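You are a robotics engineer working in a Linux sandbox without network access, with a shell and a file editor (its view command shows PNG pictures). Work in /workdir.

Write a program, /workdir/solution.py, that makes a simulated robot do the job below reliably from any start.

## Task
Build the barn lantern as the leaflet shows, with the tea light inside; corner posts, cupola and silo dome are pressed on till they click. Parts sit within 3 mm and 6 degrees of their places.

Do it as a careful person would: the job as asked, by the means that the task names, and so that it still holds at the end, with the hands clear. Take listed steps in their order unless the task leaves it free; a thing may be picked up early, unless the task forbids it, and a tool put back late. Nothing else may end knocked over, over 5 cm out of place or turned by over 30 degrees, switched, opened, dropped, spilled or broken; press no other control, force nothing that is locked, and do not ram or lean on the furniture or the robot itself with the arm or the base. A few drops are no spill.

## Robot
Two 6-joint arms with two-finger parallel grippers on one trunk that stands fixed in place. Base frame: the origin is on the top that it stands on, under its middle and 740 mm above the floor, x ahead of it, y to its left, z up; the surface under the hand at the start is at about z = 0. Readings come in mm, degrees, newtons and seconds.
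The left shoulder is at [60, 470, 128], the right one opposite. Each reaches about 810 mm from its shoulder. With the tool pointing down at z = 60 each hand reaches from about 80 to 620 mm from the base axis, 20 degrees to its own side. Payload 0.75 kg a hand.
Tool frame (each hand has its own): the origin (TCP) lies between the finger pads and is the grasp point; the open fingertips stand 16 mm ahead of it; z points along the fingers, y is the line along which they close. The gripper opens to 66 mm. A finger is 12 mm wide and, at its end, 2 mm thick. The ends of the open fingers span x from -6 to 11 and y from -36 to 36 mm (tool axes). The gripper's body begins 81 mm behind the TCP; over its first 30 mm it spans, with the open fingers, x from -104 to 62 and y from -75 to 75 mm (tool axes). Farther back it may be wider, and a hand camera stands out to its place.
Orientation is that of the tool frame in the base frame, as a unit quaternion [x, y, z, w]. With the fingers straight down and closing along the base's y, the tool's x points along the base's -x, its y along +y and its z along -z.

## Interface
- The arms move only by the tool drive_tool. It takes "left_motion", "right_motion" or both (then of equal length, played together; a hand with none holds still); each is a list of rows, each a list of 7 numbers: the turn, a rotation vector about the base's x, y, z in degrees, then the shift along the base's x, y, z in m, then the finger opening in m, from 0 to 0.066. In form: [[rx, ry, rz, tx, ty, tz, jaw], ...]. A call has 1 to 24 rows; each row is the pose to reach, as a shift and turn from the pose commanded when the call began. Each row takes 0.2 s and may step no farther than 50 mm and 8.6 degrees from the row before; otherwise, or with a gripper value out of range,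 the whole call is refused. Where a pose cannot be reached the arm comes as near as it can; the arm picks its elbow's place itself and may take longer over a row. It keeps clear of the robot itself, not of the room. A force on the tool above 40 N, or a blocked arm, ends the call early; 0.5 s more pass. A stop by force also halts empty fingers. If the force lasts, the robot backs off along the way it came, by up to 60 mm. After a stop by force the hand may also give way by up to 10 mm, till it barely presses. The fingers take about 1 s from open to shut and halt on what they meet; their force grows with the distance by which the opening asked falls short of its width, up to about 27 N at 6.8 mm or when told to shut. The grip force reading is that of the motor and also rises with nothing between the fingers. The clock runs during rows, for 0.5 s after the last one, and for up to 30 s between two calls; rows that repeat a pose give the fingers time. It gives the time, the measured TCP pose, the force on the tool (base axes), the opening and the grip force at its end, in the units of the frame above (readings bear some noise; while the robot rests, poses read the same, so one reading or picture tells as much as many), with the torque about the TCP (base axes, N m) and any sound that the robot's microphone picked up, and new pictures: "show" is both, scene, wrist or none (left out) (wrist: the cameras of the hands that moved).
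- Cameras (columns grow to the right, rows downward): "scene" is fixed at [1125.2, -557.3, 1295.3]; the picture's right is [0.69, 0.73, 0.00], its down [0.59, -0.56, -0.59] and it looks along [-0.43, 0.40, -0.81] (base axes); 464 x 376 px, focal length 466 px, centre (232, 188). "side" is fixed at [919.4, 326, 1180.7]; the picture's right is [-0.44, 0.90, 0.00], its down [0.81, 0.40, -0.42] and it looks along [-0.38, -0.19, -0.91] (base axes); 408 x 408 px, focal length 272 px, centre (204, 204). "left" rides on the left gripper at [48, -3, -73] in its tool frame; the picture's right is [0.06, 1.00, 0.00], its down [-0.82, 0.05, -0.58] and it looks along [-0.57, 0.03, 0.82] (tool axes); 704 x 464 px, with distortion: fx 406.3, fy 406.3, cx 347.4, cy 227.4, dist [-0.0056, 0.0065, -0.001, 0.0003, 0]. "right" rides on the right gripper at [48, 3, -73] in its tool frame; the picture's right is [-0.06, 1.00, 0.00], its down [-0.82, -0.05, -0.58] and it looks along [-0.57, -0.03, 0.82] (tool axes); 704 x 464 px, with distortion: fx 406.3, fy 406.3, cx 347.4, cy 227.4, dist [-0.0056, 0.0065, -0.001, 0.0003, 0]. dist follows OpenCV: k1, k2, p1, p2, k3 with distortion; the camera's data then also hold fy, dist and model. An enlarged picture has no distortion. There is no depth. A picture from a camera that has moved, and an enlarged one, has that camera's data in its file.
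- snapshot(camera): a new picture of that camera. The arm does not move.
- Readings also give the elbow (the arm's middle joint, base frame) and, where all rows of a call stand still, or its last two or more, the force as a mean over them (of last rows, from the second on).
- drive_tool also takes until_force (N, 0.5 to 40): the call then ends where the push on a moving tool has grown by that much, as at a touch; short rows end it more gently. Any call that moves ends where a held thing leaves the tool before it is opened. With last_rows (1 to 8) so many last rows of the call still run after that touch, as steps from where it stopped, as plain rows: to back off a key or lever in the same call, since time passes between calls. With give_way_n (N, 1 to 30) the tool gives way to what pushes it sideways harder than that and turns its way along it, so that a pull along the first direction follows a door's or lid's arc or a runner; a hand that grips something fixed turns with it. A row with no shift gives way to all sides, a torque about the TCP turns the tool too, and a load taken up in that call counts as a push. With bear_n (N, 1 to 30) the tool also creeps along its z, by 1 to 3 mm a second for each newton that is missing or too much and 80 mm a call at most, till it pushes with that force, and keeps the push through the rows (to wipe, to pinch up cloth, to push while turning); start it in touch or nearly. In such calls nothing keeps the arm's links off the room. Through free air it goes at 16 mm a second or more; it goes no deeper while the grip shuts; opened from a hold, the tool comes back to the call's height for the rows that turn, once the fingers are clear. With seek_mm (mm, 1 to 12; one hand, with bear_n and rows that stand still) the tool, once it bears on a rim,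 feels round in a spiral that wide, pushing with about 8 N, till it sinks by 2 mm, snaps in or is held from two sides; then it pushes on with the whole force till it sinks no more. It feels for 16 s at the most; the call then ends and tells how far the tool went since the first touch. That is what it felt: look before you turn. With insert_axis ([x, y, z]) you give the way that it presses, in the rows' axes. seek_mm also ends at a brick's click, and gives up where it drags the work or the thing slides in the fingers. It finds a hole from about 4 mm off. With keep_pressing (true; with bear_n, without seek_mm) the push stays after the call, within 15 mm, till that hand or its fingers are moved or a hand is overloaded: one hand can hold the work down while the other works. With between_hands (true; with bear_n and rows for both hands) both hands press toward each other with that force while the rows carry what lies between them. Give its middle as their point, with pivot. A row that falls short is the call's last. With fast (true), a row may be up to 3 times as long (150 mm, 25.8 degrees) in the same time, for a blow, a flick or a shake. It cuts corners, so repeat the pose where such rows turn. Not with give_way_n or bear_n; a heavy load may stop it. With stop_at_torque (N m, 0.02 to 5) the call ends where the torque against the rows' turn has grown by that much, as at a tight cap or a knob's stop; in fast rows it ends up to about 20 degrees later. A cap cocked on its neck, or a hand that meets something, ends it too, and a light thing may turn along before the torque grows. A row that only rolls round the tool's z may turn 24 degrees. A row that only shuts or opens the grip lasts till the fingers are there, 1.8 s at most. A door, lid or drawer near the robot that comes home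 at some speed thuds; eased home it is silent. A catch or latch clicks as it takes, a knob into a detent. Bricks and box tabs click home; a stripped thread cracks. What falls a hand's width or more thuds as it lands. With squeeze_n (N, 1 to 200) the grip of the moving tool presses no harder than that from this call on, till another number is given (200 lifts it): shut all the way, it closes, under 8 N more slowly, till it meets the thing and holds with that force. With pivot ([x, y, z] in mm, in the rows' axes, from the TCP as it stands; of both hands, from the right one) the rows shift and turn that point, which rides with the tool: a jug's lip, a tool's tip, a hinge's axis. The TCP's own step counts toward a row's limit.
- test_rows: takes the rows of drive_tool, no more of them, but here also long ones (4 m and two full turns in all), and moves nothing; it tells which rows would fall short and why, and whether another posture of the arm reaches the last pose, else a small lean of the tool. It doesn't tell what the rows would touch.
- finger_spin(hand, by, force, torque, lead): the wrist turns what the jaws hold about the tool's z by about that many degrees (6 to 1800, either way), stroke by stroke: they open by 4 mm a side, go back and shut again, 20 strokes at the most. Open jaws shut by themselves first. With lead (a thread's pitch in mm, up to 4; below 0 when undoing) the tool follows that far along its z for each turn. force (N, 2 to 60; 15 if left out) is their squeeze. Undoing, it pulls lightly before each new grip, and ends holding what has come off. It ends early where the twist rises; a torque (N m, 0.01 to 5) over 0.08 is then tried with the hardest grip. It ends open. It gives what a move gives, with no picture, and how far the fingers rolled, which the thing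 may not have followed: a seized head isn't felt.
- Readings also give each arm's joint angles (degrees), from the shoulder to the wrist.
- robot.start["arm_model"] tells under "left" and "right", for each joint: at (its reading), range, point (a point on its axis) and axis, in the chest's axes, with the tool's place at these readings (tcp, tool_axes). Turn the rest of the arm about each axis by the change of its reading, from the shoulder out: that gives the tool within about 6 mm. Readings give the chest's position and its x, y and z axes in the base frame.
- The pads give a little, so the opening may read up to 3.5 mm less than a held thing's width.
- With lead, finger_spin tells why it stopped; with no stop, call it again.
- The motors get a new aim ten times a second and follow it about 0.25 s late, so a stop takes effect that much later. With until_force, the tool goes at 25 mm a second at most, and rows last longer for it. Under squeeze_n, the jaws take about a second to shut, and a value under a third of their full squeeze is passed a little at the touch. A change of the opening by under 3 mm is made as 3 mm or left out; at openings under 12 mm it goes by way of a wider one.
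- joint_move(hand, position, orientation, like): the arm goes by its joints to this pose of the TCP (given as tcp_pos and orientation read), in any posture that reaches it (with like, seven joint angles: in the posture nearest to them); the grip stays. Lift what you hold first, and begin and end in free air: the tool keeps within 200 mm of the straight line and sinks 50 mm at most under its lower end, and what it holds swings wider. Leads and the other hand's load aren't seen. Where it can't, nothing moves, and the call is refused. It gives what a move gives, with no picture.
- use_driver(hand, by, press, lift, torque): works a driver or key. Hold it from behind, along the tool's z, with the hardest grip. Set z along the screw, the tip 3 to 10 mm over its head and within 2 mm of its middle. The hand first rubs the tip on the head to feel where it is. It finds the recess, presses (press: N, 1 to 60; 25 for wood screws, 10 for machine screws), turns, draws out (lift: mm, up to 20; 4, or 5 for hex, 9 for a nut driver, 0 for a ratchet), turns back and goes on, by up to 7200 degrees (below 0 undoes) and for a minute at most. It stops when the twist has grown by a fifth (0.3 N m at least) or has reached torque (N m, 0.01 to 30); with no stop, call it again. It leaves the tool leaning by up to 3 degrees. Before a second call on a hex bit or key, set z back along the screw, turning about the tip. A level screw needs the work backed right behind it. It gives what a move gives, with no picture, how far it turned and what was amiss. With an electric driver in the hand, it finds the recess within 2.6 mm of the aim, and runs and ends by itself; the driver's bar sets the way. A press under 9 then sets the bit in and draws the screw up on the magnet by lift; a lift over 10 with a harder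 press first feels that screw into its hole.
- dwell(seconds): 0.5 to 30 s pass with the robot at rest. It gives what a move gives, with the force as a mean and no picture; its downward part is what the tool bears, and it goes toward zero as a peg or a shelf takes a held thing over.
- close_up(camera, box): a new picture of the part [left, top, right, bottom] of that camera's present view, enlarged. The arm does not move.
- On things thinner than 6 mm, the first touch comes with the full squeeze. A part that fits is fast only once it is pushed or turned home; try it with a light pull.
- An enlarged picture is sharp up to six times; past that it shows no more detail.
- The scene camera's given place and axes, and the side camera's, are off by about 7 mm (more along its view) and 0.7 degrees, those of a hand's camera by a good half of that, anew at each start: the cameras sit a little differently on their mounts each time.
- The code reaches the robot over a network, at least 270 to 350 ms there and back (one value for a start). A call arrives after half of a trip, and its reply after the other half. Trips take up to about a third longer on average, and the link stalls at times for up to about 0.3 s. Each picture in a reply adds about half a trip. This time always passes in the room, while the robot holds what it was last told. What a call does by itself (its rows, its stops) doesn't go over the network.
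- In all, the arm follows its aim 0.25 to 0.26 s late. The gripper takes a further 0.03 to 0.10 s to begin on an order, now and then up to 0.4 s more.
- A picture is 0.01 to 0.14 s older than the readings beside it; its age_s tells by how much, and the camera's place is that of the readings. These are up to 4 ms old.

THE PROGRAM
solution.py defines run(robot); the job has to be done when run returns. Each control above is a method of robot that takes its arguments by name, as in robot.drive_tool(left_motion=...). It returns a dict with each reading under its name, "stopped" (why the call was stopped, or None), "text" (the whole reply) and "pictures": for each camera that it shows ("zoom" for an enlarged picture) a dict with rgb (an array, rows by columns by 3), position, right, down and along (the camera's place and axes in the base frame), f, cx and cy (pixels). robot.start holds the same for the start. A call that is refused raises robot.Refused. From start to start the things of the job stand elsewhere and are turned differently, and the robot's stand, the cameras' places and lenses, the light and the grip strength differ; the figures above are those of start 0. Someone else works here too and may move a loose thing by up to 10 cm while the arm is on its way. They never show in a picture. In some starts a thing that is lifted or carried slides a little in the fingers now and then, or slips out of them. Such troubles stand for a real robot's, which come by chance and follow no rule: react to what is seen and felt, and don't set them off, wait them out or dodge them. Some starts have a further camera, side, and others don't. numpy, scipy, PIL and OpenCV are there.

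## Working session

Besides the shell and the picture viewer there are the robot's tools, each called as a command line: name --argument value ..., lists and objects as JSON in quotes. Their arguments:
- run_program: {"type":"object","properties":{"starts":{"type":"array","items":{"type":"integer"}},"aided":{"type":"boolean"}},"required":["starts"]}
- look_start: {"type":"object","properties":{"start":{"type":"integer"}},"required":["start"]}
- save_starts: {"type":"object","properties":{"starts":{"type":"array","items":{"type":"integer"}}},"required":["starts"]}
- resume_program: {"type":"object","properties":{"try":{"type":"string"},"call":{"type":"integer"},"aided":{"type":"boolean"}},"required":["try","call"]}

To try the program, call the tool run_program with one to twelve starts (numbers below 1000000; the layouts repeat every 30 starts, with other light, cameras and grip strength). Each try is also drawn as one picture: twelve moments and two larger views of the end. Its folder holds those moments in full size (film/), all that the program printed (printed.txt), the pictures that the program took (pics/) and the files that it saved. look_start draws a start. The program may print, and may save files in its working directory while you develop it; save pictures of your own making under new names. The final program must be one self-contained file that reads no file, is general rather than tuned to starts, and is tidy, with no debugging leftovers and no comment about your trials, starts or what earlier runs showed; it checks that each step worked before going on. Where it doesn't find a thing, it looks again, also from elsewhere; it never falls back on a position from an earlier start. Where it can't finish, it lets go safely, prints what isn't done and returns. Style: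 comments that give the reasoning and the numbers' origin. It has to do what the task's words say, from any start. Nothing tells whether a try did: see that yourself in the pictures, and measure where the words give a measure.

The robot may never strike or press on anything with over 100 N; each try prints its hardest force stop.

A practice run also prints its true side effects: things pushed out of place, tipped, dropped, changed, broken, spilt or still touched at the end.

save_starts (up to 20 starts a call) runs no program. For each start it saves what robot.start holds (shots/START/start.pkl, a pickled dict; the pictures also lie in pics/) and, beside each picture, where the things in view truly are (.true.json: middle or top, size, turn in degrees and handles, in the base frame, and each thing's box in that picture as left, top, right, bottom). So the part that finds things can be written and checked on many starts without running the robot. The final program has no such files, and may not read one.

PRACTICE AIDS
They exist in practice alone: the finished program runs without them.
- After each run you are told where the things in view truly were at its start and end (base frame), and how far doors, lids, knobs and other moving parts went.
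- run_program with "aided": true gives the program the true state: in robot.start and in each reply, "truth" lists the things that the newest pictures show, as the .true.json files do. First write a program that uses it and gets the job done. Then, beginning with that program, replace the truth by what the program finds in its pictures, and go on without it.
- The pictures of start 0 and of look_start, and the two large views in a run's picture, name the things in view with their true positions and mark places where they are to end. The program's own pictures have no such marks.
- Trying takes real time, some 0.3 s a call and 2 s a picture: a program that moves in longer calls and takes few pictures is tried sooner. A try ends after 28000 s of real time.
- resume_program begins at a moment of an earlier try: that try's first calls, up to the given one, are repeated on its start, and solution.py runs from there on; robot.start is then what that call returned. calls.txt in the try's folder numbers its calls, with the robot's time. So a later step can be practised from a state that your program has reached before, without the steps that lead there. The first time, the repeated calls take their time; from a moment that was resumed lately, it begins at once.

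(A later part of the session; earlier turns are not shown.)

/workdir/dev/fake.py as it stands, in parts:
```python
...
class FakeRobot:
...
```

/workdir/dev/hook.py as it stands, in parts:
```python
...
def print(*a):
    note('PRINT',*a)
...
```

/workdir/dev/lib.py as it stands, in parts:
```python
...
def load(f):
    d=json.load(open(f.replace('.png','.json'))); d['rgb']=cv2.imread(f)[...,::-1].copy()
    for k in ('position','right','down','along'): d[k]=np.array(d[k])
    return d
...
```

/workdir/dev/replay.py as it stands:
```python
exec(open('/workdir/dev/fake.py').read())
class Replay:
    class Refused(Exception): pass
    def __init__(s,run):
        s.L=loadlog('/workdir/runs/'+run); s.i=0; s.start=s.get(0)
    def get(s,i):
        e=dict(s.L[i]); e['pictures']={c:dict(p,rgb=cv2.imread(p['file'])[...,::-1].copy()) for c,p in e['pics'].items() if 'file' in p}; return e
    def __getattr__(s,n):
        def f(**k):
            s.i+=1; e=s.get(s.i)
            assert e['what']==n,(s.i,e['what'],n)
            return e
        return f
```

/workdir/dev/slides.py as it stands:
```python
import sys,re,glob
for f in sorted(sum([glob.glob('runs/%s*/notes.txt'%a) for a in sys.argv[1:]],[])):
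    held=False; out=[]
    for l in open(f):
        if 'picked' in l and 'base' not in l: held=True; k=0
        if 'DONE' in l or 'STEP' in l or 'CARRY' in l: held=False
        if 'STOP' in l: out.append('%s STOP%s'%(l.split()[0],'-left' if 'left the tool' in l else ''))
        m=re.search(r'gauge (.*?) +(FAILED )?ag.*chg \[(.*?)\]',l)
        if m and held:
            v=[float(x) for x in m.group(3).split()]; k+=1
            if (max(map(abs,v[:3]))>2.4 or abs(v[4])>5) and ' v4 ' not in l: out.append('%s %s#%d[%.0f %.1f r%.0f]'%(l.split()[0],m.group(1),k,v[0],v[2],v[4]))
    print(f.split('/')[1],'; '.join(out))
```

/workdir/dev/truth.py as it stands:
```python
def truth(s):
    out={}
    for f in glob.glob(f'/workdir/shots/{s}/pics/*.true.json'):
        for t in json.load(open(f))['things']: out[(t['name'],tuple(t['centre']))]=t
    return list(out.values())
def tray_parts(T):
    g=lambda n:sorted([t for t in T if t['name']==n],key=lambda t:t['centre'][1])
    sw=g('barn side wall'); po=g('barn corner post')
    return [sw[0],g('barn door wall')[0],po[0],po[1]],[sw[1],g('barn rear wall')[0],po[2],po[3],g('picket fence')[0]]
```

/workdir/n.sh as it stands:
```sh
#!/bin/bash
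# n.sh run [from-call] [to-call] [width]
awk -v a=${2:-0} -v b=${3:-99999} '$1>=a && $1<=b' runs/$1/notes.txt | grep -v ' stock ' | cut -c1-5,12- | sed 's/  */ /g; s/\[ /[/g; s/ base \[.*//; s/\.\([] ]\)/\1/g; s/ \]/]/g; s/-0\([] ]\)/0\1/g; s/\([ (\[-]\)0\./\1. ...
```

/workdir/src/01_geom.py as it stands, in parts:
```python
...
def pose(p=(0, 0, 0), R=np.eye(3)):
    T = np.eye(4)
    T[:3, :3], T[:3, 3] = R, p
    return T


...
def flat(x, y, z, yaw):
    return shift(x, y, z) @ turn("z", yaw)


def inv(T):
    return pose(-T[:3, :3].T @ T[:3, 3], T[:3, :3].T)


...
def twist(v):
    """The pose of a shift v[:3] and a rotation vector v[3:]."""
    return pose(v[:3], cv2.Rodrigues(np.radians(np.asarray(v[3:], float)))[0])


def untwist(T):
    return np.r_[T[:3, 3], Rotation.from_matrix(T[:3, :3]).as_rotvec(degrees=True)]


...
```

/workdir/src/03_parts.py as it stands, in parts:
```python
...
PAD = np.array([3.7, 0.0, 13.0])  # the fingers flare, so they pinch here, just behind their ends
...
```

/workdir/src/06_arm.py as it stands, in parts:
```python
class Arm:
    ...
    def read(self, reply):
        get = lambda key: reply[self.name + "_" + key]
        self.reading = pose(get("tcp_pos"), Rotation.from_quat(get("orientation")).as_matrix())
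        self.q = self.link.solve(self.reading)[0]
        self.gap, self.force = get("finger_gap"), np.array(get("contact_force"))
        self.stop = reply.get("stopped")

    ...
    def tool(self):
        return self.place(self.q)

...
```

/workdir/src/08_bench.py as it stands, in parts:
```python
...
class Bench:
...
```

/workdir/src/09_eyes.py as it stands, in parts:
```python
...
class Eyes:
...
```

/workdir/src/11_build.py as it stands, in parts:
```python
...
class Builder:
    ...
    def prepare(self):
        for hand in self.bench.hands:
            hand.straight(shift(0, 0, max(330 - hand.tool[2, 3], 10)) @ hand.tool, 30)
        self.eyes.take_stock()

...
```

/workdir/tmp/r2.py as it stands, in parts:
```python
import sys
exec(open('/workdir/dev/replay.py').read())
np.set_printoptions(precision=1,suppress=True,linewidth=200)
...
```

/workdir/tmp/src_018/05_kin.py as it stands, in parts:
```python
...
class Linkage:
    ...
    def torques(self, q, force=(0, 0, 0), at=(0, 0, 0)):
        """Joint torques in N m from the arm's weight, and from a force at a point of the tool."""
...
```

run_program --starts '[1,2,3,4,6,7,8,9,10,11,12,13]' --aided true

```text
start 1: the program did not end by itself; ended at 617 s after 261 calls; force stops 0; side effects: none; picture: runs/019_start1/film.png
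truly, at the start (base frame, mm): barn yard base middle [533.0, -11.0, 7.0], turned 94.0 degrees; led tea light middle [685.0, -313.0, 23.0], turned -44.0 degrees; barn side wall middle [561.0, -219.0, 40.0], turned 91.0 degrees; barn side wall middle [548.0, 195.0, 40.0], turned 93.0 degrees; barn door wall middle [523.0, -346.0, 60.0], turned 91.0 degrees; barn rear wall middle [501.0, 319.0, 60.0], turned 93.0 degrees; barn roof middle [448.0, -241.0, 43.0], turned 91.0 degrees; fish weather vane middle [368.0, 97.0, 15.0], turned 151.0 degrees; barn silo middle [446.0, 293.0, 58.0], turned -18.0 degrees; picket fence middle [473.0, 186.0, 28.0], turned 93.0 degrees; barn corner post middle [634.0, -377.0, 45.0], turned 91.0 degrees; barn corner post middle [609.0, 358.0, 45.0], turned 93.0 degrees; barn corner post middle [633.0, -322.0, 45.0], turned 91.0 degrees; barn corner post middle [612.0, 303.0, 45.0], turned 93.0 degrees; barn cupola middle [344.0, 289.0, 14.0], turned -73.0 degrees; silo dome middle [667.0, 149.0, 18.0], turned -118.0 degrees
truly, at the end (base frame, mm): barn yard base middle [415.0, -32.0, 7.0], turned 94.0 degrees; led tea light middle [418.0, -60.0, 24.0], turned 68.0 degrees; barn side wall middle [561.0, -219.0, 40.0], turned 91.0 degrees; barn side wall middle [548.0, 195.0, 40.0], turned 93.0 degrees; barn door wall middle [523.0, -346.0, 60.0], turned 91.0 degrees; barn rear wall middle [501.0, 319.0, 60.0], turned 93.0 degrees; barn roof middle [448.0, -241.0, 43.0], turned 91.0 degrees; fish weather vane middle [368.0, 97.0, 15.0], turned 151.0 degrees; barn silo middle [446.0, 293.0, 58.0], turned -18.0 degrees; picket fence middle [473.0, 186.0, 28.0], turned 93.0 degrees; barn corner post middle [634.0, -377.0, 45.0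], turned 91.0 degrees; barn corner post middle [609.0, 358.0, 45.0], turned 93.0 degrees; barn corner post middle [633.0, -322.0, 45.0], turned 91.0 degrees; barn corner post middle [612.0, 303.0, 45.0], turned 93.0 degrees; barn cupola middle [344.0, 289.0, 14.0], turned -73.0 degrees; silo dome middle [667.0, 149.0, 18.0], turned -118.0 degrees

start 2: the program ran to its end; ended at 2390 s after 1309 calls; force stops 0; side effects: none; picture: runs/019_start2/film.png
truly, at the start (base frame, mm): barn yard base middle [467.0, 89.0, 7.0], turned -103.0 degrees; led tea light middle [541.0, -277.0, 27.0], turned -129.0 degrees; barn side wall middle [517.0, -151.0, 40.0], turned 90.0 degrees; barn side wall middle [558.0, 292.0, 40.0], turned 83.0 degrees; barn door wall middle [477.0, -278.0, 60.0], turned 90.0 degrees; barn rear wall middle [533.0, 423.0, 60.0], turned 83.0 degrees; barn roof middle [406.0, -135.0, 43.0], turned -31.0 degrees; fish weather vane middle [413.0, 272.0, 23.0], turned 158.0 degrees; barn silo middle [586.0, 447.0, 58.0], turned 169.0 degrees; picket fence middle [483.0, 296.0, 28.0], turned 83.0 degrees; barn corner post middle [587.0, -311.0, 45.0], turned 90.0 degrees; barn corner post middle [646.0, 443.0, 45.0], turned 83.0 degrees; barn corner post middle [587.0, -256.0, 45.0], turned 90.0 degrees; barn corner post middle [640.0, 388.0, 45.0], turned 83.0 degrees; barn cupola middle [364.0, 324.0, 14.0], turned 173.0 degrees; silo dome middle [659.0, 319.0, 20.0], turned -125.0 degrees
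truly, at the end (base frame, mm): barn yard base middle [404.0, 68.0, 7.0], turned 83.0 degrees; led tea light middle [401.0, 40.0, 24.0], turned -98.0 degrees; barn side wall middle [396.0, -1.0, 47.0], turned -7.0 degrees; barn side wall middle [406.0, 82.0, 47.0], turned -7.0 degrees; barn door wall middle [446.0, 35.0, 67.0], turned -97.0 degrees; barn rear wall middle [355.0, 46.0, 67.0], turned -97.0 degrees; barn roof middle [401.0, 41.0, 107.0], turned 83.0 degrees; fish weather vane middle [401.0, 42.0, 173.0], turned 83.0 degrees; barn silo middle [390.0, 132.0, 55.0], turned -63.0 degrees; picket fence middle [459.0, 124.0, 25.0], turned -97.0 degrees; barn corner post middle [350.0, 4.0, 42.0], turned -96.0 degrees; barn corner post middle [451.0, 77.0, 42.0], turned -7.0 degrees; barn corner post middle [441.0, -7.0, 42.0], turned 175.0 degrees; barn corner post middle [360.0, 88.0, 42.0], turned -7.0 degrees; barn cupola middle [401.0, 41.0, 152.0], turned 73.0 degrees; silo dome middle [390.0, 132.0, 109.0], turned 164.0 degrees
seats 15 setbacks 0
cpu 264 wall 3282

start 3: the program ran to its end; ended at 934 s after 360 calls; force stops 0; side effects: none; picture: runs/019_start3/film.png
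truly, at the start (base frame, mm): barn yard base middle [534.0, 102.0, 7.0], turned -157.0 degrees; led tea light middle [613.0, -121.0, 27.0], turned 135.0 degrees; barn side wall middle [525.0, -128.0, 40.0], turned 99.0 degrees; barn side wall middle [483.0, 282.0, 40.0], turned 96.0 degrees; barn door wall middle [504.0, -260.0, 60.0], turned 99.0 degrees; barn rear wall middle [431.0, 404.0, 60.0], turned 96.0 degrees; barn roof middle [416.0, -165.0, 43.0], turned 99.0 degrees; fish weather vane middle [265.0, 309.0, 15.0], turned -5.0 degrees; barn silo middle [362.0, 414.0, 58.0], turned 71.0 degrees; picket fence middle [409.0, 269.0, 28.0], turned 96.0 degrees; barn corner post middle [618.0, -276.0, 45.0], turned 99.0 degrees; barn corner post middle [537.0, 448.0, 45.0], turned 96.0 degrees; barn corner post middle [610.0, -222.0, 45.0], turned 99.0 degrees; barn corner post middle [542.0, 393.0, 45.0], turned 96.0 degrees; barn cupola middle [320.0, 181.0, 14.0], turned -130.0 degrees; silo dome middle [532.0, 271.0, 20.0], turned -116.0 degrees
truly, at the end (base frame, mm): barn yard base middle [382.0, 31.0, 7.0], turned 101.0 degrees; led tea light middle [613.0, -121.0, 27.0], turned 135.0 degrees; barn side wall middle [525.0, -128.0, 40.0], turned 99.0 degrees; barn side wall middle [483.0, 282.0, 40.0], turned 96.0 degrees; barn door wall middle [504.0, -260.0, 60.0], turned 99.0 degrees; barn rear wall middle [431.0, 404.0, 60.0], turned 96.0 degrees; barn roof middle [416.0, -165.0, 43.0], turned 99.0 degrees; fish weather vane middle [265.0, 309.0, 15.0], turned -5.0 degrees; barn silo middle [362.0, 414.0, 58.0], turned 71.0 degrees; picket fence middle [409.0, 269.0, 28.0], turned 96.0 degrees; barn corner post middle [618.0, -276.0, 45.0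], turned 99.0 degrees; barn corner post middle [537.0, 448.0, 45.0], turned 96.0 degrees; barn corner post middle [610.0, -222.0, 45.0], turned 99.0 degrees; barn corner post middle [542.0, 393.0, 45.0], turned 96.0 degrees; barn cupola middle [320.0, 181.0, 14.0], turned -130.0 degrees; silo dome middle [532.0, 271.0, 20.0], turned -116.0 degrees
seats 0 setbacks 8
cpu 371 wall 1757

start 4: the program ran to its end; ended at 3441 s after 1628 calls; force stops 0; side effects: none; picture: runs/019_start4/film.png
truly, at the start (base frame, mm): barn yard base middle [544.0, -41.0, 7.0], turned -114.0 degrees; led tea light middle [543.0, -283.0, 27.0], turned -9.0 degrees; barn side wall middle [467.0, -253.0, 40.0], turned 96.0 degrees; barn side wall middle [530.0, 171.0, 40.0], turned 84.0 degrees; barn door wall middle [442.0, -384.0, 60.0], turned 96.0 degrees; barn rear wall middle [505.0, 302.0, 60.0], turned 84.0 degrees; barn roof middle [369.0, -256.0, 43.0], turned -92.0 degrees; fish weather vane middle [353.0, 109.0, 15.0], turned 162.0 degrees; barn silo middle [427.0, 376.0, 58.0], turned -105.0 degrees; picket fence middle [455.0, 175.0, 28.0], turned 84.0 degrees; barn corner post middle [555.0, -404.0, 45.0], turned 96.0 degrees; barn corner post middle [618.0, 322.0, 45.0], turned 84.0 degrees; barn corner post middle [548.0, -350.0, 45.0], turned 96.0 degrees; barn corner post middle [612.0, 267.0, 45.0], turned 84.0 degrees; barn cupola middle [362.0, 207.0, 22.0], turned 116.0 degrees; silo dome middle [629.0, 185.0, 20.0], turned -93.0 degrees
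truly, at the end (base frame, mm): barn yard base middle [411.0, -2.0, 7.0], turned -10.0 degrees; led tea light middle [384.0, 4.0, 24.0], turned 112.0 degrees; barn side wall middle [467.0, -253.0, 40.0], turned 96.0 degrees; barn side wall middle [570.0, 190.0, 40.0], turned 87.0 degrees; barn door wall middle [442.0, -384.0, 60.0], turned 96.0 degrees; barn rear wall middle [537.0, 304.0, 60.0], turned 87.0 degrees; barn roof middle [369.0, -256.0, 43.0], turned -92.0 degrees; fish weather vane middle [353.0, 109.0, 15.0], turned 162.0 degrees; barn silo middle [454.0, 388.0, 58.0], turned -101.0 degrees; picket fence middle [495.0, 190.0, 28.0], turned 87.0 degrees; barn corner post middle [555.0, -404.0, 45.0], turned 96.0 degrees; barn corner post middle [648.0, 347.0, 45.0], turned 87.0 degrees; barn corner post middle [548.0, -350.0, 45.0], turned 96.0 degrees; barn corner post middle [646.0, 292.0, 45.0], turned 87.0 degrees; barn cupola middle [339.0, 233.0, 19.0], turned 177.0 degrees; silo dome middle [669.0, 211.0, 20.0], turned -89.0 degrees
seats 1 setbacks 11
cpu 991 wall 4346

start 6: the program did not end by itself; ended at 260 s after 96 calls; force stops 0; side effects: none; picture: runs/019_start6/film.png
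truly, at the start (base frame, mm): barn yard base middle [470.0, -111.0, 7.0], turned -169.0 degrees; led tea light middle [413.0, -416.0, 27.0], turned -69.0 degrees; barn side wall middle [411.0, -321.0, 40.0], turned 87.0 degrees; barn side wall middle [543.0, 93.0, 40.0], turned 75.0 degrees; barn door wall middle [365.0, -446.0, 60.0], turned 87.0 degrees; barn rear wall middle [537.0, 226.0, 60.0], turned 75.0 degrees; barn roof middle [313.0, -296.0, 43.0], turned -83.0 degrees; fish weather vane middle [336.0, 65.0, 4.0], turned 124.0 degrees; barn silo middle [448.0, 222.0, 58.0], turned -110.0 degrees; picket fence middle [470.0, 107.0, 28.0], turned 75.0 degrees; barn corner post middle [474.0, -484.0, 45.0], turned 87.0 degrees; barn corner post middle [652.0, 229.0, 45.0], turned 75.0 degrees; barn corner post middle [476.0, -429.0, 45.0], turned 87.0 degrees; barn corner post middle [638.0, 176.0, 45.0], turned 75.0 degrees; barn cupola middle [347.0, 171.0, 14.0], turned 20.0 degrees; silo dome middle [646.0, 20.0, 18.0], turned -123.0 degrees
truly, at the end (base frame, mm): barn yard base middle [470.0, -111.0, 7.0], turned -169.0 degrees; led tea light middle [413.0, -416.0, 27.0], turned -69.0 degrees; barn side wall middle [411.0, -321.0, 40.0], turned 87.0 degrees; barn side wall middle [543.0, 93.0, 40.0], turned 75.0 degrees; barn door wall middle [365.0, -446.0, 60.0], turned 87.0 degrees; barn rear wall middle [537.0, 226.0, 60.0], turned 75.0 degrees; barn roof middle [313.0, -296.0, 43.0], turned -83.0 degrees; fish weather vane middle [336.0, 65.0, 4.0], turned 124.0 degrees; barn silo middle [448.0, 222.0, 58.0], turned -110.0 degrees; picket fence middle [470.0, 107.0, 28.0], turned 75.0 degrees; barn corner post middle [474.0, -484.0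, 45.0], turned 87.0 degrees; barn corner post middle [652.0, 229.0, 45.0], turned 75.0 degrees; barn corner post middle [476.0, -429.0, 45.0], turned 87.0 degrees; barn corner post middle [638.0, 176.0, 45.0], turned 75.0 degrees; barn cupola middle [347.0, 171.0, 14.0], turned 20.0 degrees; silo dome middle [646.0, 20.0, 18.0], turned -123.0 degrees

start 7: the program did not end by itself; ended at 316 s after 136 calls; force stops 0; side effects: none; picture: runs/019_start7/film.png
truly, at the start (base frame, mm): barn yard base middle [500.0, 10.0, 7.0], turned -177.0 degrees; led tea light middle [612.0, -351.0, 27.0], turned 87.0 degrees; barn side wall middle [571.0, -207.0, 40.0], turned 105.0 degrees; barn side wall middle [516.0, 237.0, 40.0], turned 94.0 degrees; barn door wall middle [564.0, -340.0, 60.0], turned 105.0 degrees; barn rear wall middle [466.0, 360.0, 60.0], turned 94.0 degrees; barn roof middle [466.0, -255.0, 43.0], turned 105.0 degrees; fish weather vane middle [269.0, 316.0, 15.0], turned -12.0 degrees; barn silo middle [384.0, 320.0, 58.0], turned -5.0 degrees; picket fence middle [441.0, 226.0, 28.0], turned 94.0 degrees; barn corner post middle [679.0, -344.0, 45.0], turned 105.0 degrees; barn corner post middle [573.0, 401.0, 45.0], turned 94.0 degrees; barn corner post middle [665.0, -291.0, 45.0], turned 105.0 degrees; barn corner post middle [577.0, 347.0, 45.0], turned 94.0 degrees; barn cupola middle [345.0, 253.0, 22.0], turned -16.0 degrees; silo dome middle [628.0, 180.0, 18.0], turned 170.0 degrees
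truly, at the end (base frame, mm): barn yard base middle [500.0, 10.0, 7.0], turned -177.0 degrees; led tea light middle [612.0, -351.0, 27.0], turned 87.0 degrees; barn side wall middle [571.0, -207.0, 40.0], turned 105.0 degrees; barn side wall middle [516.0, 237.0, 40.0], turned 94.0 degrees; barn door wall middle [564.0, -340.0, 60.0], turned 105.0 degrees; barn rear wall middle [466.0, 360.0, 60.0], turned 94.0 degrees; barn roof middle [466.0, -255.0, 43.0], turned 105.0 degrees; fish weather vane middle [269.0, 316.0, 15.0], turned -12.0 degrees; barn silo middle [384.0, 320.0, 58.0], turned -5.0 degrees; picket fence middle [441.0, 226.0, 28.0], turned 94.0 degrees; barn corner post middle [679.0, -344.0, 45.0], turned 105.0 degrees; barn corner post middle [573.0, 401.0, 45.0], turned 94.0 degrees; barn corner post middle [665.0, -291.0, 45.0], turned 105.0 degrees; barn corner post middle [577.0, 347.0, 45.0], turned 94.0 degrees; barn cupola middle [345.0, 253.0, 22.0], turned -16.0 degrees; silo dome middle [628.0, 180.0, 18.0], turned 170.0 degrees

start 8: the program did not end by itself; ended at 287 s after 106 calls; force stops 0; side effects: none; picture: runs/019_start8/film.png
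truly, at the start (base frame, mm): barn yard base middle [436.0, 150.0, 7.0], turned -2.0 degrees; led tea light middle [571.0, -38.0, 27.0], turned -28.0 degrees; barn side wall middle [533.0, -65.0, 40.0], turned 93.0 degrees; barn side wall middle [472.0, 358.0, 40.0], turned 100.0 degrees; barn door wall middle [499.0, -194.0, 60.0], turned 93.0 degrees; barn rear wall middle [411.0, 476.0, 60.0], turned 100.0 degrees; barn roof middle [421.0, -91.0, 43.0], turned 93.0 degrees; fish weather vane middle [282.0, 331.0, 15.0], turned -16.0 degrees; barn silo middle [352.0, 486.0, 58.0], turned 48.0 degrees; picket fence middle [399.0, 340.0, 28.0], turned 100.0 degrees; barn corner post middle [611.0, -221.0, 45.0], turned 93.0 degrees; barn corner post middle [513.0, 527.0, 45.0], turned 100.0 degrees; barn corner post middle [608.0, -167.0, 45.0], turned 93.0 degrees; barn corner post middle [523.0, 473.0, 45.0], turned 100.0 degrees; barn cupola middle [286.0, 286.0, 14.0], turned 152.0 degrees; silo dome middle [576.0, 299.0, 17.0], turned -25.0 degrees
truly, at the end (base frame, mm): barn yard base middle [436.0, 150.0, 7.0], turned -2.0 degrees; led tea light middle [571.0, -38.0, 27.0], turned -28.0 degrees; barn side wall middle [533.0, -65.0, 40.0], turned 93.0 degrees; barn side wall middle [472.0, 358.0, 40.0], turned 100.0 degrees; barn door wall middle [499.0, -194.0, 60.0], turned 93.0 degrees; barn rear wall middle [411.0, 476.0, 60.0], turned 100.0 degrees; barn roof middle [421.0, -91.0, 43.0], turned 93.0 degrees; fish weather vane middle [282.0, 331.0, 15.0], turned -16.0 degrees; barn silo middle [352.0, 486.0, 58.0], turned 48.0 degrees; picket fence middle [399.0, 340.0, 28.0], turned 100.0 degrees; barn corner post middle [611.0, -221.0, 45.0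], turned 93.0 degrees; barn corner post middle [513.0, 527.0, 45.0], turned 100.0 degrees; barn corner post middle [608.0, -167.0, 45.0], turned 93.0 degrees; barn corner post middle [523.0, 473.0, 45.0], turned 100.0 degrees; barn cupola middle [286.0, 286.0, 14.0], turned 152.0 degrees; silo dome middle [576.0, 299.0, 17.0], turned -25.0 degrees

start 9: the program ran to its end; ended at 2477 s after 1425 calls; force stops 3, the hardest at 56 N; side effects: none; picture: runs/019_start9/film.png
truly, at the start (base frame, mm): barn yard base middle [460.0, -55.0, 7.0], turned 172.0 degrees; led tea light middle [542.0, -240.0, 27.0], turned -147.0 degrees; barn side wall middle [468.0, -228.0, 40.0], turned 84.0 degrees; barn side wall middle [551.0, 177.0, 40.0], turned 80.0 degrees; barn door wall middle [414.0, -350.0, 60.0], turned 84.0 degrees; barn rear wall middle [533.0, 309.0, 60.0], turned 80.0 degrees; barn roof middle [321.0, -367.0, 38.0], turned 88.0 degrees; fish weather vane middle [353.0, 318.0, 15.0], turned 164.0 degrees; barn silo middle [417.0, 388.0, 58.0], turned 80.0 degrees; picket fence middle [476.0, 186.0, 28.0], turned 80.0 degrees; barn corner post middle [520.0, -394.0, 45.0], turned 84.0 degrees; barn corner post middle [648.0, 323.0, 45.0], turned 80.0 degrees; barn corner post middle [526.0, -339.0, 45.0], turned 84.0 degrees; barn corner post middle [638.0, 269.0, 45.0], turned 80.0 degrees; barn cupola middle [390.0, 173.0, 22.0], turned 35.0 degrees; silo dome middle [665.0, 135.0, 17.0], turned 150.0 degrees
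truly, at the end (base frame, mm): barn yard base middle [377.0, 6.0, 7.0], turned 71.0 degrees; led tea light middle [368.0, -20.0, 24.0], turned 145.0 degrees; barn side wall middle [354.0, -60.0, 47.0], turned -19.0 degrees; barn side wall middle [381.0, 19.0, 47.0], turned 161.0 degrees; barn door wall middle [412.0, -35.0, 67.0], turned -109.0 degrees; barn rear wall middle [325.0, -5.0, 67.0], turned 71.0 degrees; barn roof middle [370.0, -21.0, 107.0], turned 71.0 degrees; fish weather vane middle [353.0, 318.0, 15.0], turned 164.0 degrees; barn silo middle [416.0, 388.0, 58.0], turned 80.0 degrees; picket fence middle [475.0, 186.0, 28.0], turned 80.0 degrees; barn corner post middle [397.0, -75.0, 42.0], turned 160.0 degrees; barn corner post middle [425.0, 4.0, 42.0], turned -19.0 degrees; barn corner post middle [310.0, -45.0, 42.0], turned -19.0 degrees; barn corner post middle [338.0, 35.0, 42.0], turned -19.0 degrees; barn cupola middle [370.0, -21.0, 152.0], turned 92.0 degrees; silo dome middle [664.0, 135.0, 17.0], turned 149.0 degrees
seats 11 setbacks 8
cpu 264 wall 3137

start 10: the program ran to its end; ended at 2264 s after 1182 calls; force stops 0; side effects: none; picture: runs/019_start10/film.png
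truly, at the start (base frame, mm): barn yard base middle [568.0, 6.0, 7.0], turned -25.0 degrees; led tea light middle [438.0, -318.0, 27.0], turned -41.0 degrees; barn side wall middle [543.0, -175.0, 40.0], turned 83.0 degrees; barn side wall middle [584.0, 212.0, 40.0], turned 81.0 degrees; barn door wall middle [488.0, -297.0, 60.0], turned 83.0 degrees; barn rear wall middle [565.0, 344.0, 60.0], turned 81.0 degrees; barn roof middle [428.0, -182.0, 43.0], turned 83.0 degrees; fish weather vane middle [310.0, 309.0, 15.0], turned -35.0 degrees; barn silo middle [510.0, 395.0, 58.0], turned 107.0 degrees; picket fence middle [510.0, 220.0, 28.0], turned 81.0 degrees; barn corner post middle [594.0, -342.0, 45.0], turned 83.0 degrees; barn corner post middle [679.0, 359.0, 45.0], turned 81.0 degrees; barn corner post middle [600.0, -288.0, 45.0], turned 83.0 degrees; barn corner post middle [670.0, 305.0, 45.0], turned 81.0 degrees; silo dome middle [672.0, 171.0, 20.0], turned -40.0 degrees; barn lantern leaflet middle [216.0, 34.0, 133.0], turned 77.0 degrees
truly, at the end (base frame, mm): barn yard base middle [411.0, 35.0, 7.0], turned 73.0 degrees; led tea light middle [403.0, 9.0, 24.0], turned 7.0 degrees; barn side wall middle [391.0, -32.0, 47.0], turned -17.0 degrees; barn side wall middle [415.0, 48.0, 47.0], turned 163.0 degrees; barn door wall middle [447.0, -6.0, 67.0], turned 73.0 degrees; barn rear wall middle [358.0, 21.0, 67.0], turned 73.0 degrees; barn roof middle [401.0, 8.0, 107.0], turned -107.0 degrees; fish weather vane middle [401.0, 8.0, 173.0], turned 72.0 degrees; barn silo middle [409.0, 101.0, 55.0], turned 81.0 degrees; picket fence middle [475.0, 81.0, 25.0], turned 73.0 degrees; barn corner post middle [347.0, -19.0, 42.0], turned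 -107.0 degrees; barn corner post middle [459.0, 35.0, 42.0], turned -17.0 degrees; barn corner post middle [435.0, -45.0, 42.0], turned 73.0 degrees; barn corner post middle [371.0, 62.0, 42.0], turned -17.0 degrees; barn cupola middle [401.0, 8.0, 152.0], turned 93.0 degrees; silo dome middle [409.0, 101.0, 109.0], turned -101.0 degrees
seats 15 setbacks 0
cpu 215 wall 3028

start 11: the program did not end by itself; ended at 296 s after 109 calls; force stops 0; side effects: none; picture: runs/019_start11/film.png
truly, at the start (base frame, mm): barn yard base middle [477.0, 26.0, 7.0], turned -22.0 degrees; led tea light middle [574.0, -134.0, 27.0], turned 23.0 degrees; barn side wall middle [516.0, -184.0, 40.0], turned 80.0 degrees; barn side wall middle [557.0, 207.0, 40.0], turned 84.0 degrees; barn door wall middle [455.0, -303.0, 60.0], turned 80.0 degrees; barn rear wall middle [532.0, 337.0, 60.0], turned 84.0 degrees; barn roof middle [401.0, -185.0, 43.0], turned 80.0 degrees; fish weather vane middle [415.0, 178.0, 23.0], turned 11.0 degrees; barn silo middle [433.0, 340.0, 58.0], turned -112.0 degrees; picket fence middle [482.0, 210.0, 28.0], turned 84.0 degrees; barn corner post middle [558.0, -354.0, 45.0], turned 80.0 degrees; barn corner post middle [645.0, 358.0, 45.0], turned 84.0 degrees; barn corner post middle [567.0, -299.0, 45.0], turned 80.0 degrees; barn corner post middle [639.0, 303.0, 45.0], turned 84.0 degrees; barn cupola middle [354.0, 265.0, 14.0], turned -162.0 degrees; silo dome middle [657.0, 193.0, 20.0], turned 14.0 degrees
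truly, at the end (base frame, mm): barn yard base middle [477.0, 26.0, 7.0], turned -22.0 degrees; led tea light middle [574.0, -134.0, 27.0], turned 23.0 degrees; barn side wall middle [516.0, -184.0, 40.0], turned 80.0 degrees; barn side wall middle [557.0, 207.0, 40.0], turned 84.0 degrees; barn door wall middle [455.0, -303.0, 60.0], turned 80.0 degrees; barn rear wall middle [532.0, 337.0, 60.0], turned 84.0 degrees; barn roof middle [401.0, -185.0, 43.0], turned 80.0 degrees; fish weather vane middle [415.0, 178.0, 23.0], turned 11.0 degrees; barn silo middle [433.0, 340.0, 58.0], turned -112.0 degrees; picket fence middle [482.0, 210.0, 28.0], turned 84.0 degrees; barn corner post middle [558.0, -354.0, 45.0], turned 80.0 degrees; barn corner post middle [645.0, 358.0, 45.0], turned 84.0 degrees; barn corner post middle [567.0, -299.0, 45.0], turned 80.0 degrees; barn corner post middle [639.0, 303.0, 45.0], turned 84.0 degrees; barn cupola middle [354.0, 265.0, 14.0], turned -162.0 degrees; silo dome middle [657.0, 193.0, 20.0], turned 14.0 degrees

start 12: the program ran to its end; ended at 2527 s after 1412 calls; force stops 0; side effects: none; picture: runs/019_start12/film.png
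truly, at the start (base frame, mm): barn yard base middle [484.0, 27.0, 7.0], turned 97.0 degrees; led tea light middle [635.0, -207.0, 27.0], turned 67.0 degrees; barn side wall middle [535.0, -165.0, 40.0], turned 92.0 degrees; barn side wall middle [504.0, 224.0, 40.0], turned 92.0 degrees; barn door wall middle [500.0, -294.0, 60.0], turned 92.0 degrees; barn rear wall middle [459.0, 350.0, 60.0], turned 92.0 degrees; barn roof middle [423.0, -189.0, 43.0], turned 92.0 degrees; barn silo middle [527.0, 376.0, 58.0], turned 92.0 degrees; picket fence middle [429.0, 216.0, 28.0], turned 92.0 degrees; barn corner post middle [611.0, -323.0, 45.0], turned 92.0 degrees; barn corner post middle [568.0, 386.0, 45.0], turned 92.0 degrees; barn corner post middle [609.0, -268.0, 45.0], turned 92.0 degrees; barn corner post middle [570.0, 331.0, 45.0], turned 92.0 degrees; barn cupola middle [332.0, 248.0, 22.0], turned -7.0 degrees; silo dome middle [621.0, 204.0, 18.0], turned -53.0 degrees; barn lantern leaflet middle [170.0, 29.0, 133.0], turned 95.0 degrees
truly, at the end (base frame, mm): barn yard base middle [369.0, 2.0, 7.0], turned 99.0 degrees; led tea light middle [374.0, -25.0, 24.0], turned 81.0 degrees; barn side wall middle [379.0, -67.0, 47.0], turned -171.0 degrees; barn side wall middle [368.0, 16.0, 47.0], turned -171.0 degrees; barn door wall middle [419.0, -18.0, 67.0], turned -81.0 degrees; barn rear wall middle [328.0, -32.0, 67.0], turned 99.0 degrees; barn roof middle [374.0, -25.0, 107.0], turned 99.0 degrees; fish weather vane middle [247.0, 293.0, 15.0], turned -37.0 degrees; barn silo middle [529.0, 376.0, 58.0], turned 92.0 degrees; picket fence middle [430.0, 216.0, 28.0], turned 92.0 degrees; barn corner post middle [334.0, -74.0, 42.0], turned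 99.0 degrees; barn corner post middle [413.0, 23.0, 42.0], turned -81.0 degrees; barn corner post middle [425.0, -60.0, 42.0], turned 99.0 degrees; barn corner post middle [322.0, 9.0, 42.0], turned 99.0 degrees; barn cupola middle [374.0, -25.0, 152.0], turned 113.0 degrees; silo dome middle [622.0, 204.0, 18.0], turned -53.0 degrees
seats 11 setbacks 11
cpu 412 wall 3276

start 13: the program did not end by itself; ended at 262 s after 97 calls; force stops 0; side effects: none; picture: runs/019_start13/film.png
truly, at the start (base frame, mm): barn yard base middle [569.0, 92.0, 7.0], turned 174.0 degrees; led tea light middle [475.0, -77.0, 23.0], turned 6.0 degrees; barn side wall middle [576.0, -137.0, 40.0], turned 100.0 degrees; barn side wall middle [535.0, 272.0, 40.0], turned 95.0 degrees; barn door wall middle [560.0, -269.0, 60.0], turned 100.0 degrees; barn rear wall middle [484.0, 395.0, 60.0], turned 95.0 degrees; barn roof middle [469.0, -177.0, 43.0], turned 100.0 degrees; fish weather vane middle [287.0, 348.0, 15.0], turned 70.0 degrees; barn silo middle [387.0, 363.0, 58.0], turned -96.0 degrees; picket fence middle [460.0, 261.0, 28.0], turned 95.0 degrees; barn corner post middle [674.0, -282.0, 45.0], turned 100.0 degrees; barn corner post middle [591.0, 437.0, 45.0], turned 95.0 degrees; barn corner post middle [664.0, -228.0, 45.0], turned 100.0 degrees; barn corner post middle [596.0, 383.0, 45.0], turned 95.0 degrees; barn cupola middle [351.0, 225.0, 14.0], turned 98.0 degrees; silo dome middle [652.0, 330.0, 17.0], turned 120.0 degrees
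truly, at the end (base frame, mm): barn yard base middle [569.0, 92.0, 7.0], turned 174.0 degrees; led tea light middle [475.0, -77.0, 23.0], turned 6.0 degrees; barn side wall middle [576.0, -137.0, 40.0], turned 100.0 degrees; barn side wall middle [535.0, 272.0, 40.0], turned 95.0 degrees; barn door wall middle [560.0, -269.0, 60.0], turned 100.0 degrees; barn rear wall middle [484.0, 395.0, 60.0], turned 95.0 degrees; barn roof middle [469.0, -177.0, 43.0], turned 100.0 degrees; fish weather vane middle [287.0, 348.0, 15.0], turned 70.0 degrees; barn silo middle [387.0, 363.0, 58.0], turned -96.0 degrees; picket fence middle [460.0, 261.0, 28.0], turned 95.0 degrees; barn corner post middle [674.0, -282.0, 45.0], turned 100.0 degrees; barn corner post middle [591.0, 437.0, 45.0], turned 95.0 degrees; barn corner post middle [664.0, -228.0, 45.0], turned 100.0 degrees; barn corner post middle [596.0, 383.0, 45.0], turned 95.0 degrees; barn cupola middle [351.0, 225.0, 14.0], turned 98.0 degrees; silo dome middle [652.0, 330.0, 17.0], turned 120.0 degrees
```

```bash
cd /workdir; cat runs/019_start6/printed.txt | tail -3; ls runs/019_start6; cat /sys/fs/cgroup/memory.events 2>/dev/null; dmesg 2>/dev/null | tail -3; free -m | head -2; cat tmp/sim.txt | cut -c1-230
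```

```text
calls.txt
film
film.png
log.pkl
notes.txt
pics
printed.txt
solution.py
states.pkl
               total        used        free      shared  buff/cache   available
Mem:            3984         347        3508          13         360        3637
0 [rr->388,26,79] cupo:l2.9/45 fenc:l2.6/30 43s(37)
1 [l->393,-41,94] tea :r2.9/5 (cupo 5.3 via l3.1/2,2) cupo:l3.1/55 (vane 9.0 via l2.9/0,0) vane:l2.9/35 dome:l3.2/35 fenc:l2.6/30 66s(33)
2 [l->407,69,77] (cupo 3.7 via l2.7/2,3) cupo:l2.7/45 fenc:l2.6/30 106s(82)
3 [l->354,42,98] cupo:l2.6/45 fenc:l2.6/30 102s(92)
```

```bash
cd /workdir && for s in 3 4 9 12; do echo == $s; ./n.sh 019_start$s | grep -E "PRINT [SG]|STOP|CAL|SEEK" | cut -c1-130 | head -14; done; python3 dev/slides.py 019
```

```text
== 3
 67 CAL True [2.5 1.7 3 2 1.1 1.9 2.3 3 2.8 .5 .8 1.1 .8 1.2 1.6 .5 1.4 .4]
 100 SEEK vane
 216 SEEK cupola
 260 PRINT Setback: something keeps the fingers from the base.
 298 PRINT Setback: the base is not to be seen.
 309 PRINT Setback: the base is not to be seen.
 319 PRINT Setback: the base is not to be seen.
 329 PRINT Setback: the base is not to be seen.
 339 PRINT Setback: the base is not to be seen.
 349 PRINT Setback: the base is not to be seen.
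 359 PRINT Setback: the base is not to be seen.
 360 PRINT Giving up: the tea light can't be fitted.
== 4
 62 CAL True [.9 .6 .7 1 .4 .5 .6 .9 1.1 2.1 3.7 4.4 3.2 2.2 2.5 2.6 4.5 1.5]
 95 SEEK rear wall
 160 SEEK side wall
 238 SEEK post
 316 SEEK post
 396 SEEK fence
 474 SEEK dome
 553 SEEK cupola
 816 PRINT Setback: the tea light is not to be seen in the fingers.
 825 PRINT Setback: the base is not to be seen.
 834 PRINT Setback: the base is not to be seen.
 855 STOP stopped in row 3 (right hand): the held thing left the tool; the commanded pose is now the measured one
 873 SEEK tea light
1136 SEEK post
== 9
 62 CAL True [1.5 .8 .9 1.7 1.3 1.8 2.6 1.4 1.8 .5 1 .8 .6 .8 1.2 .6 1.1 1.1]
 95 SEEK vane
 910 STOP stopped in row 1 (right hand): the force on the tool passed its limit at 46 N (the readings are from after the stop); th
 951 STOP stopped in row 1 (right hand): the force on the tool passed its limit at 56 N (the readings are from after the stop); th
 981 STOP stopped in row 1 (right hand): the force on the tool passed its limit at 40 N (the readings are from after the stop); th
 990 SEEK vane
1047 PRINT Setback: the vane is not to be seen.
1049 SEEK vane
1101 PRINT Setback: the vane is not to be seen.
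1103 SEEK vane
1155 PRINT Setback: the vane is not to be seen.
1157 SEEK vane
1209 PRINT Setback: the vane is not to be seen.
1211 SEEK vane
== 12
 63 CAL True [2.7 1.6 3.5 2.3 2.6 1.5 1.5 2.5 1.6 .5 .6 .9 .9 .5 1.1 2.2 .7 .5]
 96 SEEK vane
 202 PRINT Setback: the base is not to be seen.
 212 PRINT Setback: the base is not to be seen.
 222 PRINT Setback: the base is not to be seen.
 971 SEEK vane
1027 PRINT Setback: the vane is not to be seen.
1029 SEEK vane
1082 PRINT Setback: the vane is not to be seen.
1084 SEEK vane
1137 PRINT Setback: the vane is not to be seen.
1139 SEEK vane
1192 PRINT Setback: the vane is not to be seen.
1194 SEEK vane
019_start1 
019_start10 
019_start11 
019_start12 491 post#1[2 3.9 r1]; 640 side wall#1[-2 7.8 r1]; 845 roof#1[1 7.5 r-1]
019_start13 
019_start2 169 tea light#1[3 -1.5 r-0]; 228 post#1[-2 1.3 r0]; 348 post#2[2 -3.1 r-1]; 586 side wall#1[3 4.4 r3]; 1028 silo#1[-1 4.2 r1]
019_start3 
019_start4 703 tea light#2[-1 3.7 r2]; 734 tea light#3[-1 -3.4 r-0]; 855 STOP-left; 953 tea light#2[3 -1.9 r-0]; 1057 tea light#6[-4 2.0 r-1]
019_start6 
019_start8 
019_start9 910 STOP; 951 STOP; 981 STOP
```

```bash
cd /workdir && cat > tmp/r1.py <<'E'
import sys,resource
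exec(open('/workdir/dev/replay.py').read())
f=Eyes.solve_arms; c=Eyes.calibrate
class Done(Exception): pass
def g(s,si,m):
    s.si,s.m=si,m; return f(s,si,m)
def cal(s):
    c(s); raise Done
Eyes.solve_arms=g; Eyes.calibrate=cal
for run in sys.argv[1:]:
    try:
        r=Replay(run); B=Builder(r); B.prepare()
    except Done:
        t=[t for t in r.L[0]['truth'] if 'base' in t['name']][0]
        pickle.dump(dict(n=int(run.split('start')[1]),si=[(h.name,q,C) for h,q,C in B.eyes.si],m={h.name:M for h,M in B.eyes.m.items()},base=flat(*t['centre'][:2],0,t['yaw'])),open(f'data/cal_{run}.pkl','wb'))
        print(run,'ok',resource.getrusage(0).ru_maxrss//1000,flush=True)
    except Exception as e: print(run,repr(e)[:100])
E
export OMP_NUM_THREADS=1; (python3 tmp/r1.py 019_start{1,2,3,4,6,7} & python3 tmp/r1.py 019_start{8,9,10,11,12,13}; wait); cat src/05_kin.py
```

```text
019_start8 ok 376
019_start1 ok 376
019_start9 ok 422
019_start2 ok 425
019_start10 ok 462
019_start3 ok 443
019_start11 ok 474
019_start4 ok 493
019_start12 ok 519
019_start6 ok 505
019_start7 FileNotFoundError(2, 'No such file or directory')
019_start13 ok 532


# ----------------------------------------------------------------------------
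# The arm's kinematics
# ----------------------------------------------------------------------------

class Linkage:
    """Shoulder turn, shoulder, elbow, forearm roll, wrist bend and wrist roll of one arm.

    The angles are those of a right arm; the left arm reads its three rolls the other way.
    """
    REAL = [0, 1, 3, 4, 5, 6]  # the third of the seven joints read is a dummy

    def __init__(self, model, chest):
        points = np.array(model["point"]) + chest
        self.shoulder = points[1]
        self.upper = np.linalg.norm(points[3] - points[1])
        self.fore = np.linalg.norm(points[5] - points[3])
        self.hand = np.linalg.norm(np.array(model["tcp"]) + chest - points[5])
        s = np.sign(model["axis"][0][2])
        self.signs = np.array([s, 1, 1, s, 1, s])
        self.limits = np.array(model["range"], float)[self.REAL]
        self.crook = np.degrees(np.arctan2(60, 300))  # the elbow sits 60 mm off the 300 mm upper arm

    def from_reading(self, seven):
        return np.array(seven, float)[self.REAL] * self.signs

    def to_reading(self, q):
        return np.insert(q * self.signs, 2, 0.0).tolist()

    def links(self, q):
        """Frames of the shoulder, the elbow, the wrist and the tool."""
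        shoulder = pose(self.shoulder) @ turn("z", q[0]) @ turn("y", q[1] + self.crook - 90)
        elbow = shoulder @ shift(self.upper, 0, 0) @ turn("y", q[2] - self.crook) @ turn("x", q[3])
        wrist = elbow @ shift(self.fore, 0, 0) @ turn("y", q[4])
        return shoulder, elbow, wrist, wrist @ turn("x", q[5]) @ shift(self.hand, 0, 0) @ turn("y", 90)

    def tool(self, q):
        return self.links(q)[3]

    def torques(self, q, force=(0, 0, 0), at=(0, 0, 0)):
        """Joint torques in N m from the arm's weight, and from a force at a point of the tool."""
        shoulder, elbow, wrist, tool = self.links(q)
        axes = np.array([UP, shoulder[:3, 1], shoulder[:3, 1], elbow[:3, 0], wrist[:3, 1], wrist[:3, 0]])
        pivots = np.repeat([shoulder[:3, 3], elbow[:3, 3], wrist[:3, 3]], 2, axis=0)
        loads = [(elbow[:3, 3], -6 * UP, 2), (wrist[:3, 3], -3 * UP, 3), (apply(wrist, (70, 0, 0)), -5.4 * UP, 6),
                 (apply(tool, at), force, 6)]
        return sum((np.arange(6) < n) * (np.cross(p - pivots, f) * axes).sum(1) for p, f, n in loads) / 1000

    def solve(self, T):
        """Joint angles for tool poses (elbow up, wrist bent downward), and their room in degrees.

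        The room is the least distance from a joint's limit, a stretched elbow or a straight wrist.
        """
        w = T[..., :3, 3] - self.hand * T[..., :3, 2] - self.shoulder
        azimuth, r = np.arctan2(w[..., 1], w[..., 0]), np.hypot(w[..., 0], w[..., 1])
        d = np.hypot(r, w[..., 2])
        cosine = (d * d - self.upper ** 2 - self.fore ** 2) / (2 * self.upper * self.fore)
        bend = np.arccos(np.clip(cosine, -1, 1))
        lean = np.arctan2(r, w[..., 2]) - np.arctan2(self.fore * np.sin(bend), self.upper + self.fore * np.cos(bend))
        ca, sa, cp, sp = np.cos(azimuth), np.sin(azimuth), np.sin(lean + bend), -np.cos(lean + bend)
        forearm = np.stack([ca * cp, sa * cp, -sp, -sa, ca, 0 * ca, ca * sp, sa * sp, cp], -1)
        M = forearm.reshape(T[..., :3, :3].shape) @ T[..., :3, :3]  # the tool's axes, seen from the forearm
        q = np.degrees(np.stack([azimuth, lean, bend, np.arctan2(M[..., 1, 2], -M[..., 2, 2]),
                                 np.arccos(np.clip(M[..., 0, 2], -1, 1)), np.arctan2(M[..., 0, 1], -M[..., 0, 0])], -1))
        q = q + (0, -self.crook, self.crook, 0, 0, 0)
        room = np.minimum(q - self.limits[:, 0], self.limits[:, 1] - q).min(-1)
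        room = np.minimum(room, np.minimum(np.degrees(bend), q[..., 4]) - 15)
        return q, np.where(cosine > 1, -15 - 100 * (cosine - 1), room)
```

```bash
cd /workdir && cat > tmp/c1.py <<'E'
exec(open('/workdir/dev/fake.py').read())
np.set_printoptions(precision=1,suppress=True,linewidth=200)
D=[pickle.load(open(f,'rb')) for f in sorted(glob.glob('data/cal_019*'))]
H={d['n']:{h.name:h for h in Bench(FakeRobot(d['n'])).hands} for d in D}
P0=dict(off=[1.5,2,2,3,3,3],root=[6,6,4],mrot=[.25]*3,mtr=[1e-3]*3,tilt=[1e-3]*2,len=[1e-3]*2,sag=[1e-4]*6,play=[1e-4]*6,gain=[1e-6]*6)
def fitm(d,name,**kw):
    P={**P0,**kw}; h=H[d['n']][name]; S=[(q,C) for n,q,C in d['si'] if n==name]; sp=np.concatenate(list(P.values())); cut=np.cumsum([len(v) for v in P.values()])[:-1]
    u,f=h.link.upper,h.link.fore; tq=[h.link.torques(q) for q,_ in S]; act=sp>2e-3
    def par(x): y=np.zeros(len(sp)); y[act]=x; return dict(zip(P,np.split(y*sp,cut)))
    def err(x):
        p=par(x); h.link.upper,h.link.fore=u+p['len'][0],f+p['len'][1]
        M=pose(PAD)@twist(np.r_[p['mtr'],p['mrot']])@pose(-PAD)@d['m'][name]
        R=pose(h.link.shoulder)@twist(np.r_[p['root'],p['tilt'],0])@pose(-h.link.shoulder)
        e=np.array([untwist(inv(d['base'])@R@h.link.tool(q+p['off']+p['sag']*t+p['play']*np.tanh(t/.03)+p['gain']*q)@M@inv(C)) for (q,C),t in zip(S,tq)])
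        h.link.upper,h.link.fore=u,f; return e
    W=np.array((0.4,0.4,0.4,0.2,0.2,0.12))
    x=least_squares(lambda x:np.r_[(err(x)/W).ravel(),x],np.zeros(act.sum()),xtol=1e-4).x
    return np.sqrt(((err(x)/W)**2).mean()),par(x),err(x),S,tq
if __name__=='__main__' and len(sys.argv)==1:
  V=dict(base={},mrot=dict(mrot=[2]*3),mtr=dict(mtr=[4]*3),tilt=dict(tilt=[1,1]),len=dict(len=[3,3]),sag=dict(sag=[1e-4,.5,.5,2,2,1e-4]),play=dict(play=[1e-4,1e-4,1e-4,1,1,1e-4]),gain=dict(gain=[.02]*6))
  print(list(V))
  for d in D:
    print(d['n'],*[np.array([fitm(d,name,**v)[0] for v in V.values()]) for name in('right','left')],flush=True)
E
python3 tmp/c1.py
```

```text
['base', 'mrot', 'mtr', 'tilt', 'len', 'sag', 'play', 'gain']
1 [0.4 0.4 0.4 0.4 0.4 0.4 0.4 0.3] [0.6 0.6 0.6 0.5 0.6 0.5 0.6 0.5]
10 [0.6 0.6 0.6 0.5 0.5 0.5 0.5 0.5] [0.5 0.5 0.5 0.5 0.5 0.5 0.5 0.5]
11 [0.7 0.7 0.7 0.6 0.7 0.7 0.7 0.6] [1.3 1.3 1.3 1.3 1.3 1.3 1.3 1.1]
12 [0.6 0.6 0.6 0.6 0.6 0.5 0.6 0.5] [1.4 1.4 1.4 0.8 1.4 1.4 1.4 1.3]
13 [0.6 0.6 0.6 0.5 0.6 0.5 0.6 0.5] [1.1 1.1 1.  1.1 1.1 1.  1.1 1. ]
2 [0.9 0.9 0.9 0.8 0.9 0.8 0.8 0.9] [0.9 0.9 0.9 0.5 0.7 0.8 0.9 0.8]
3 [0.5 0.5 0.5 0.4 0.5 0.5 0.5 0.5] [1.6 1.6 1.5 1.2 1.5 1.5 1.5 1.4]
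4 [0.5 0.5 0.4 0.5 0.5 0.4 0.5 0.4] [2.5 2.5 0.7 2.4 1.5 1.7 2.1 1.4]
6 [0.7 0.7 0.7 0.5 0.7 0.7 0.7 0.6] [0.7 0.7 0.7 0.5 0.7 0.6 0.7 0.7]
8 [0.7 0.6 0.6 0.5 0.6 0.6 0.6 0.6] [0.5 0.5 0.5 0.4 0.5 0.4 0.5 0.5]
9 [0.9 0.9 0.8 0.6 0.8 0.8 0.8 0.8] [0.6 0.6 0.5 0.4 0.5 0.5 0.5 0.5]
```

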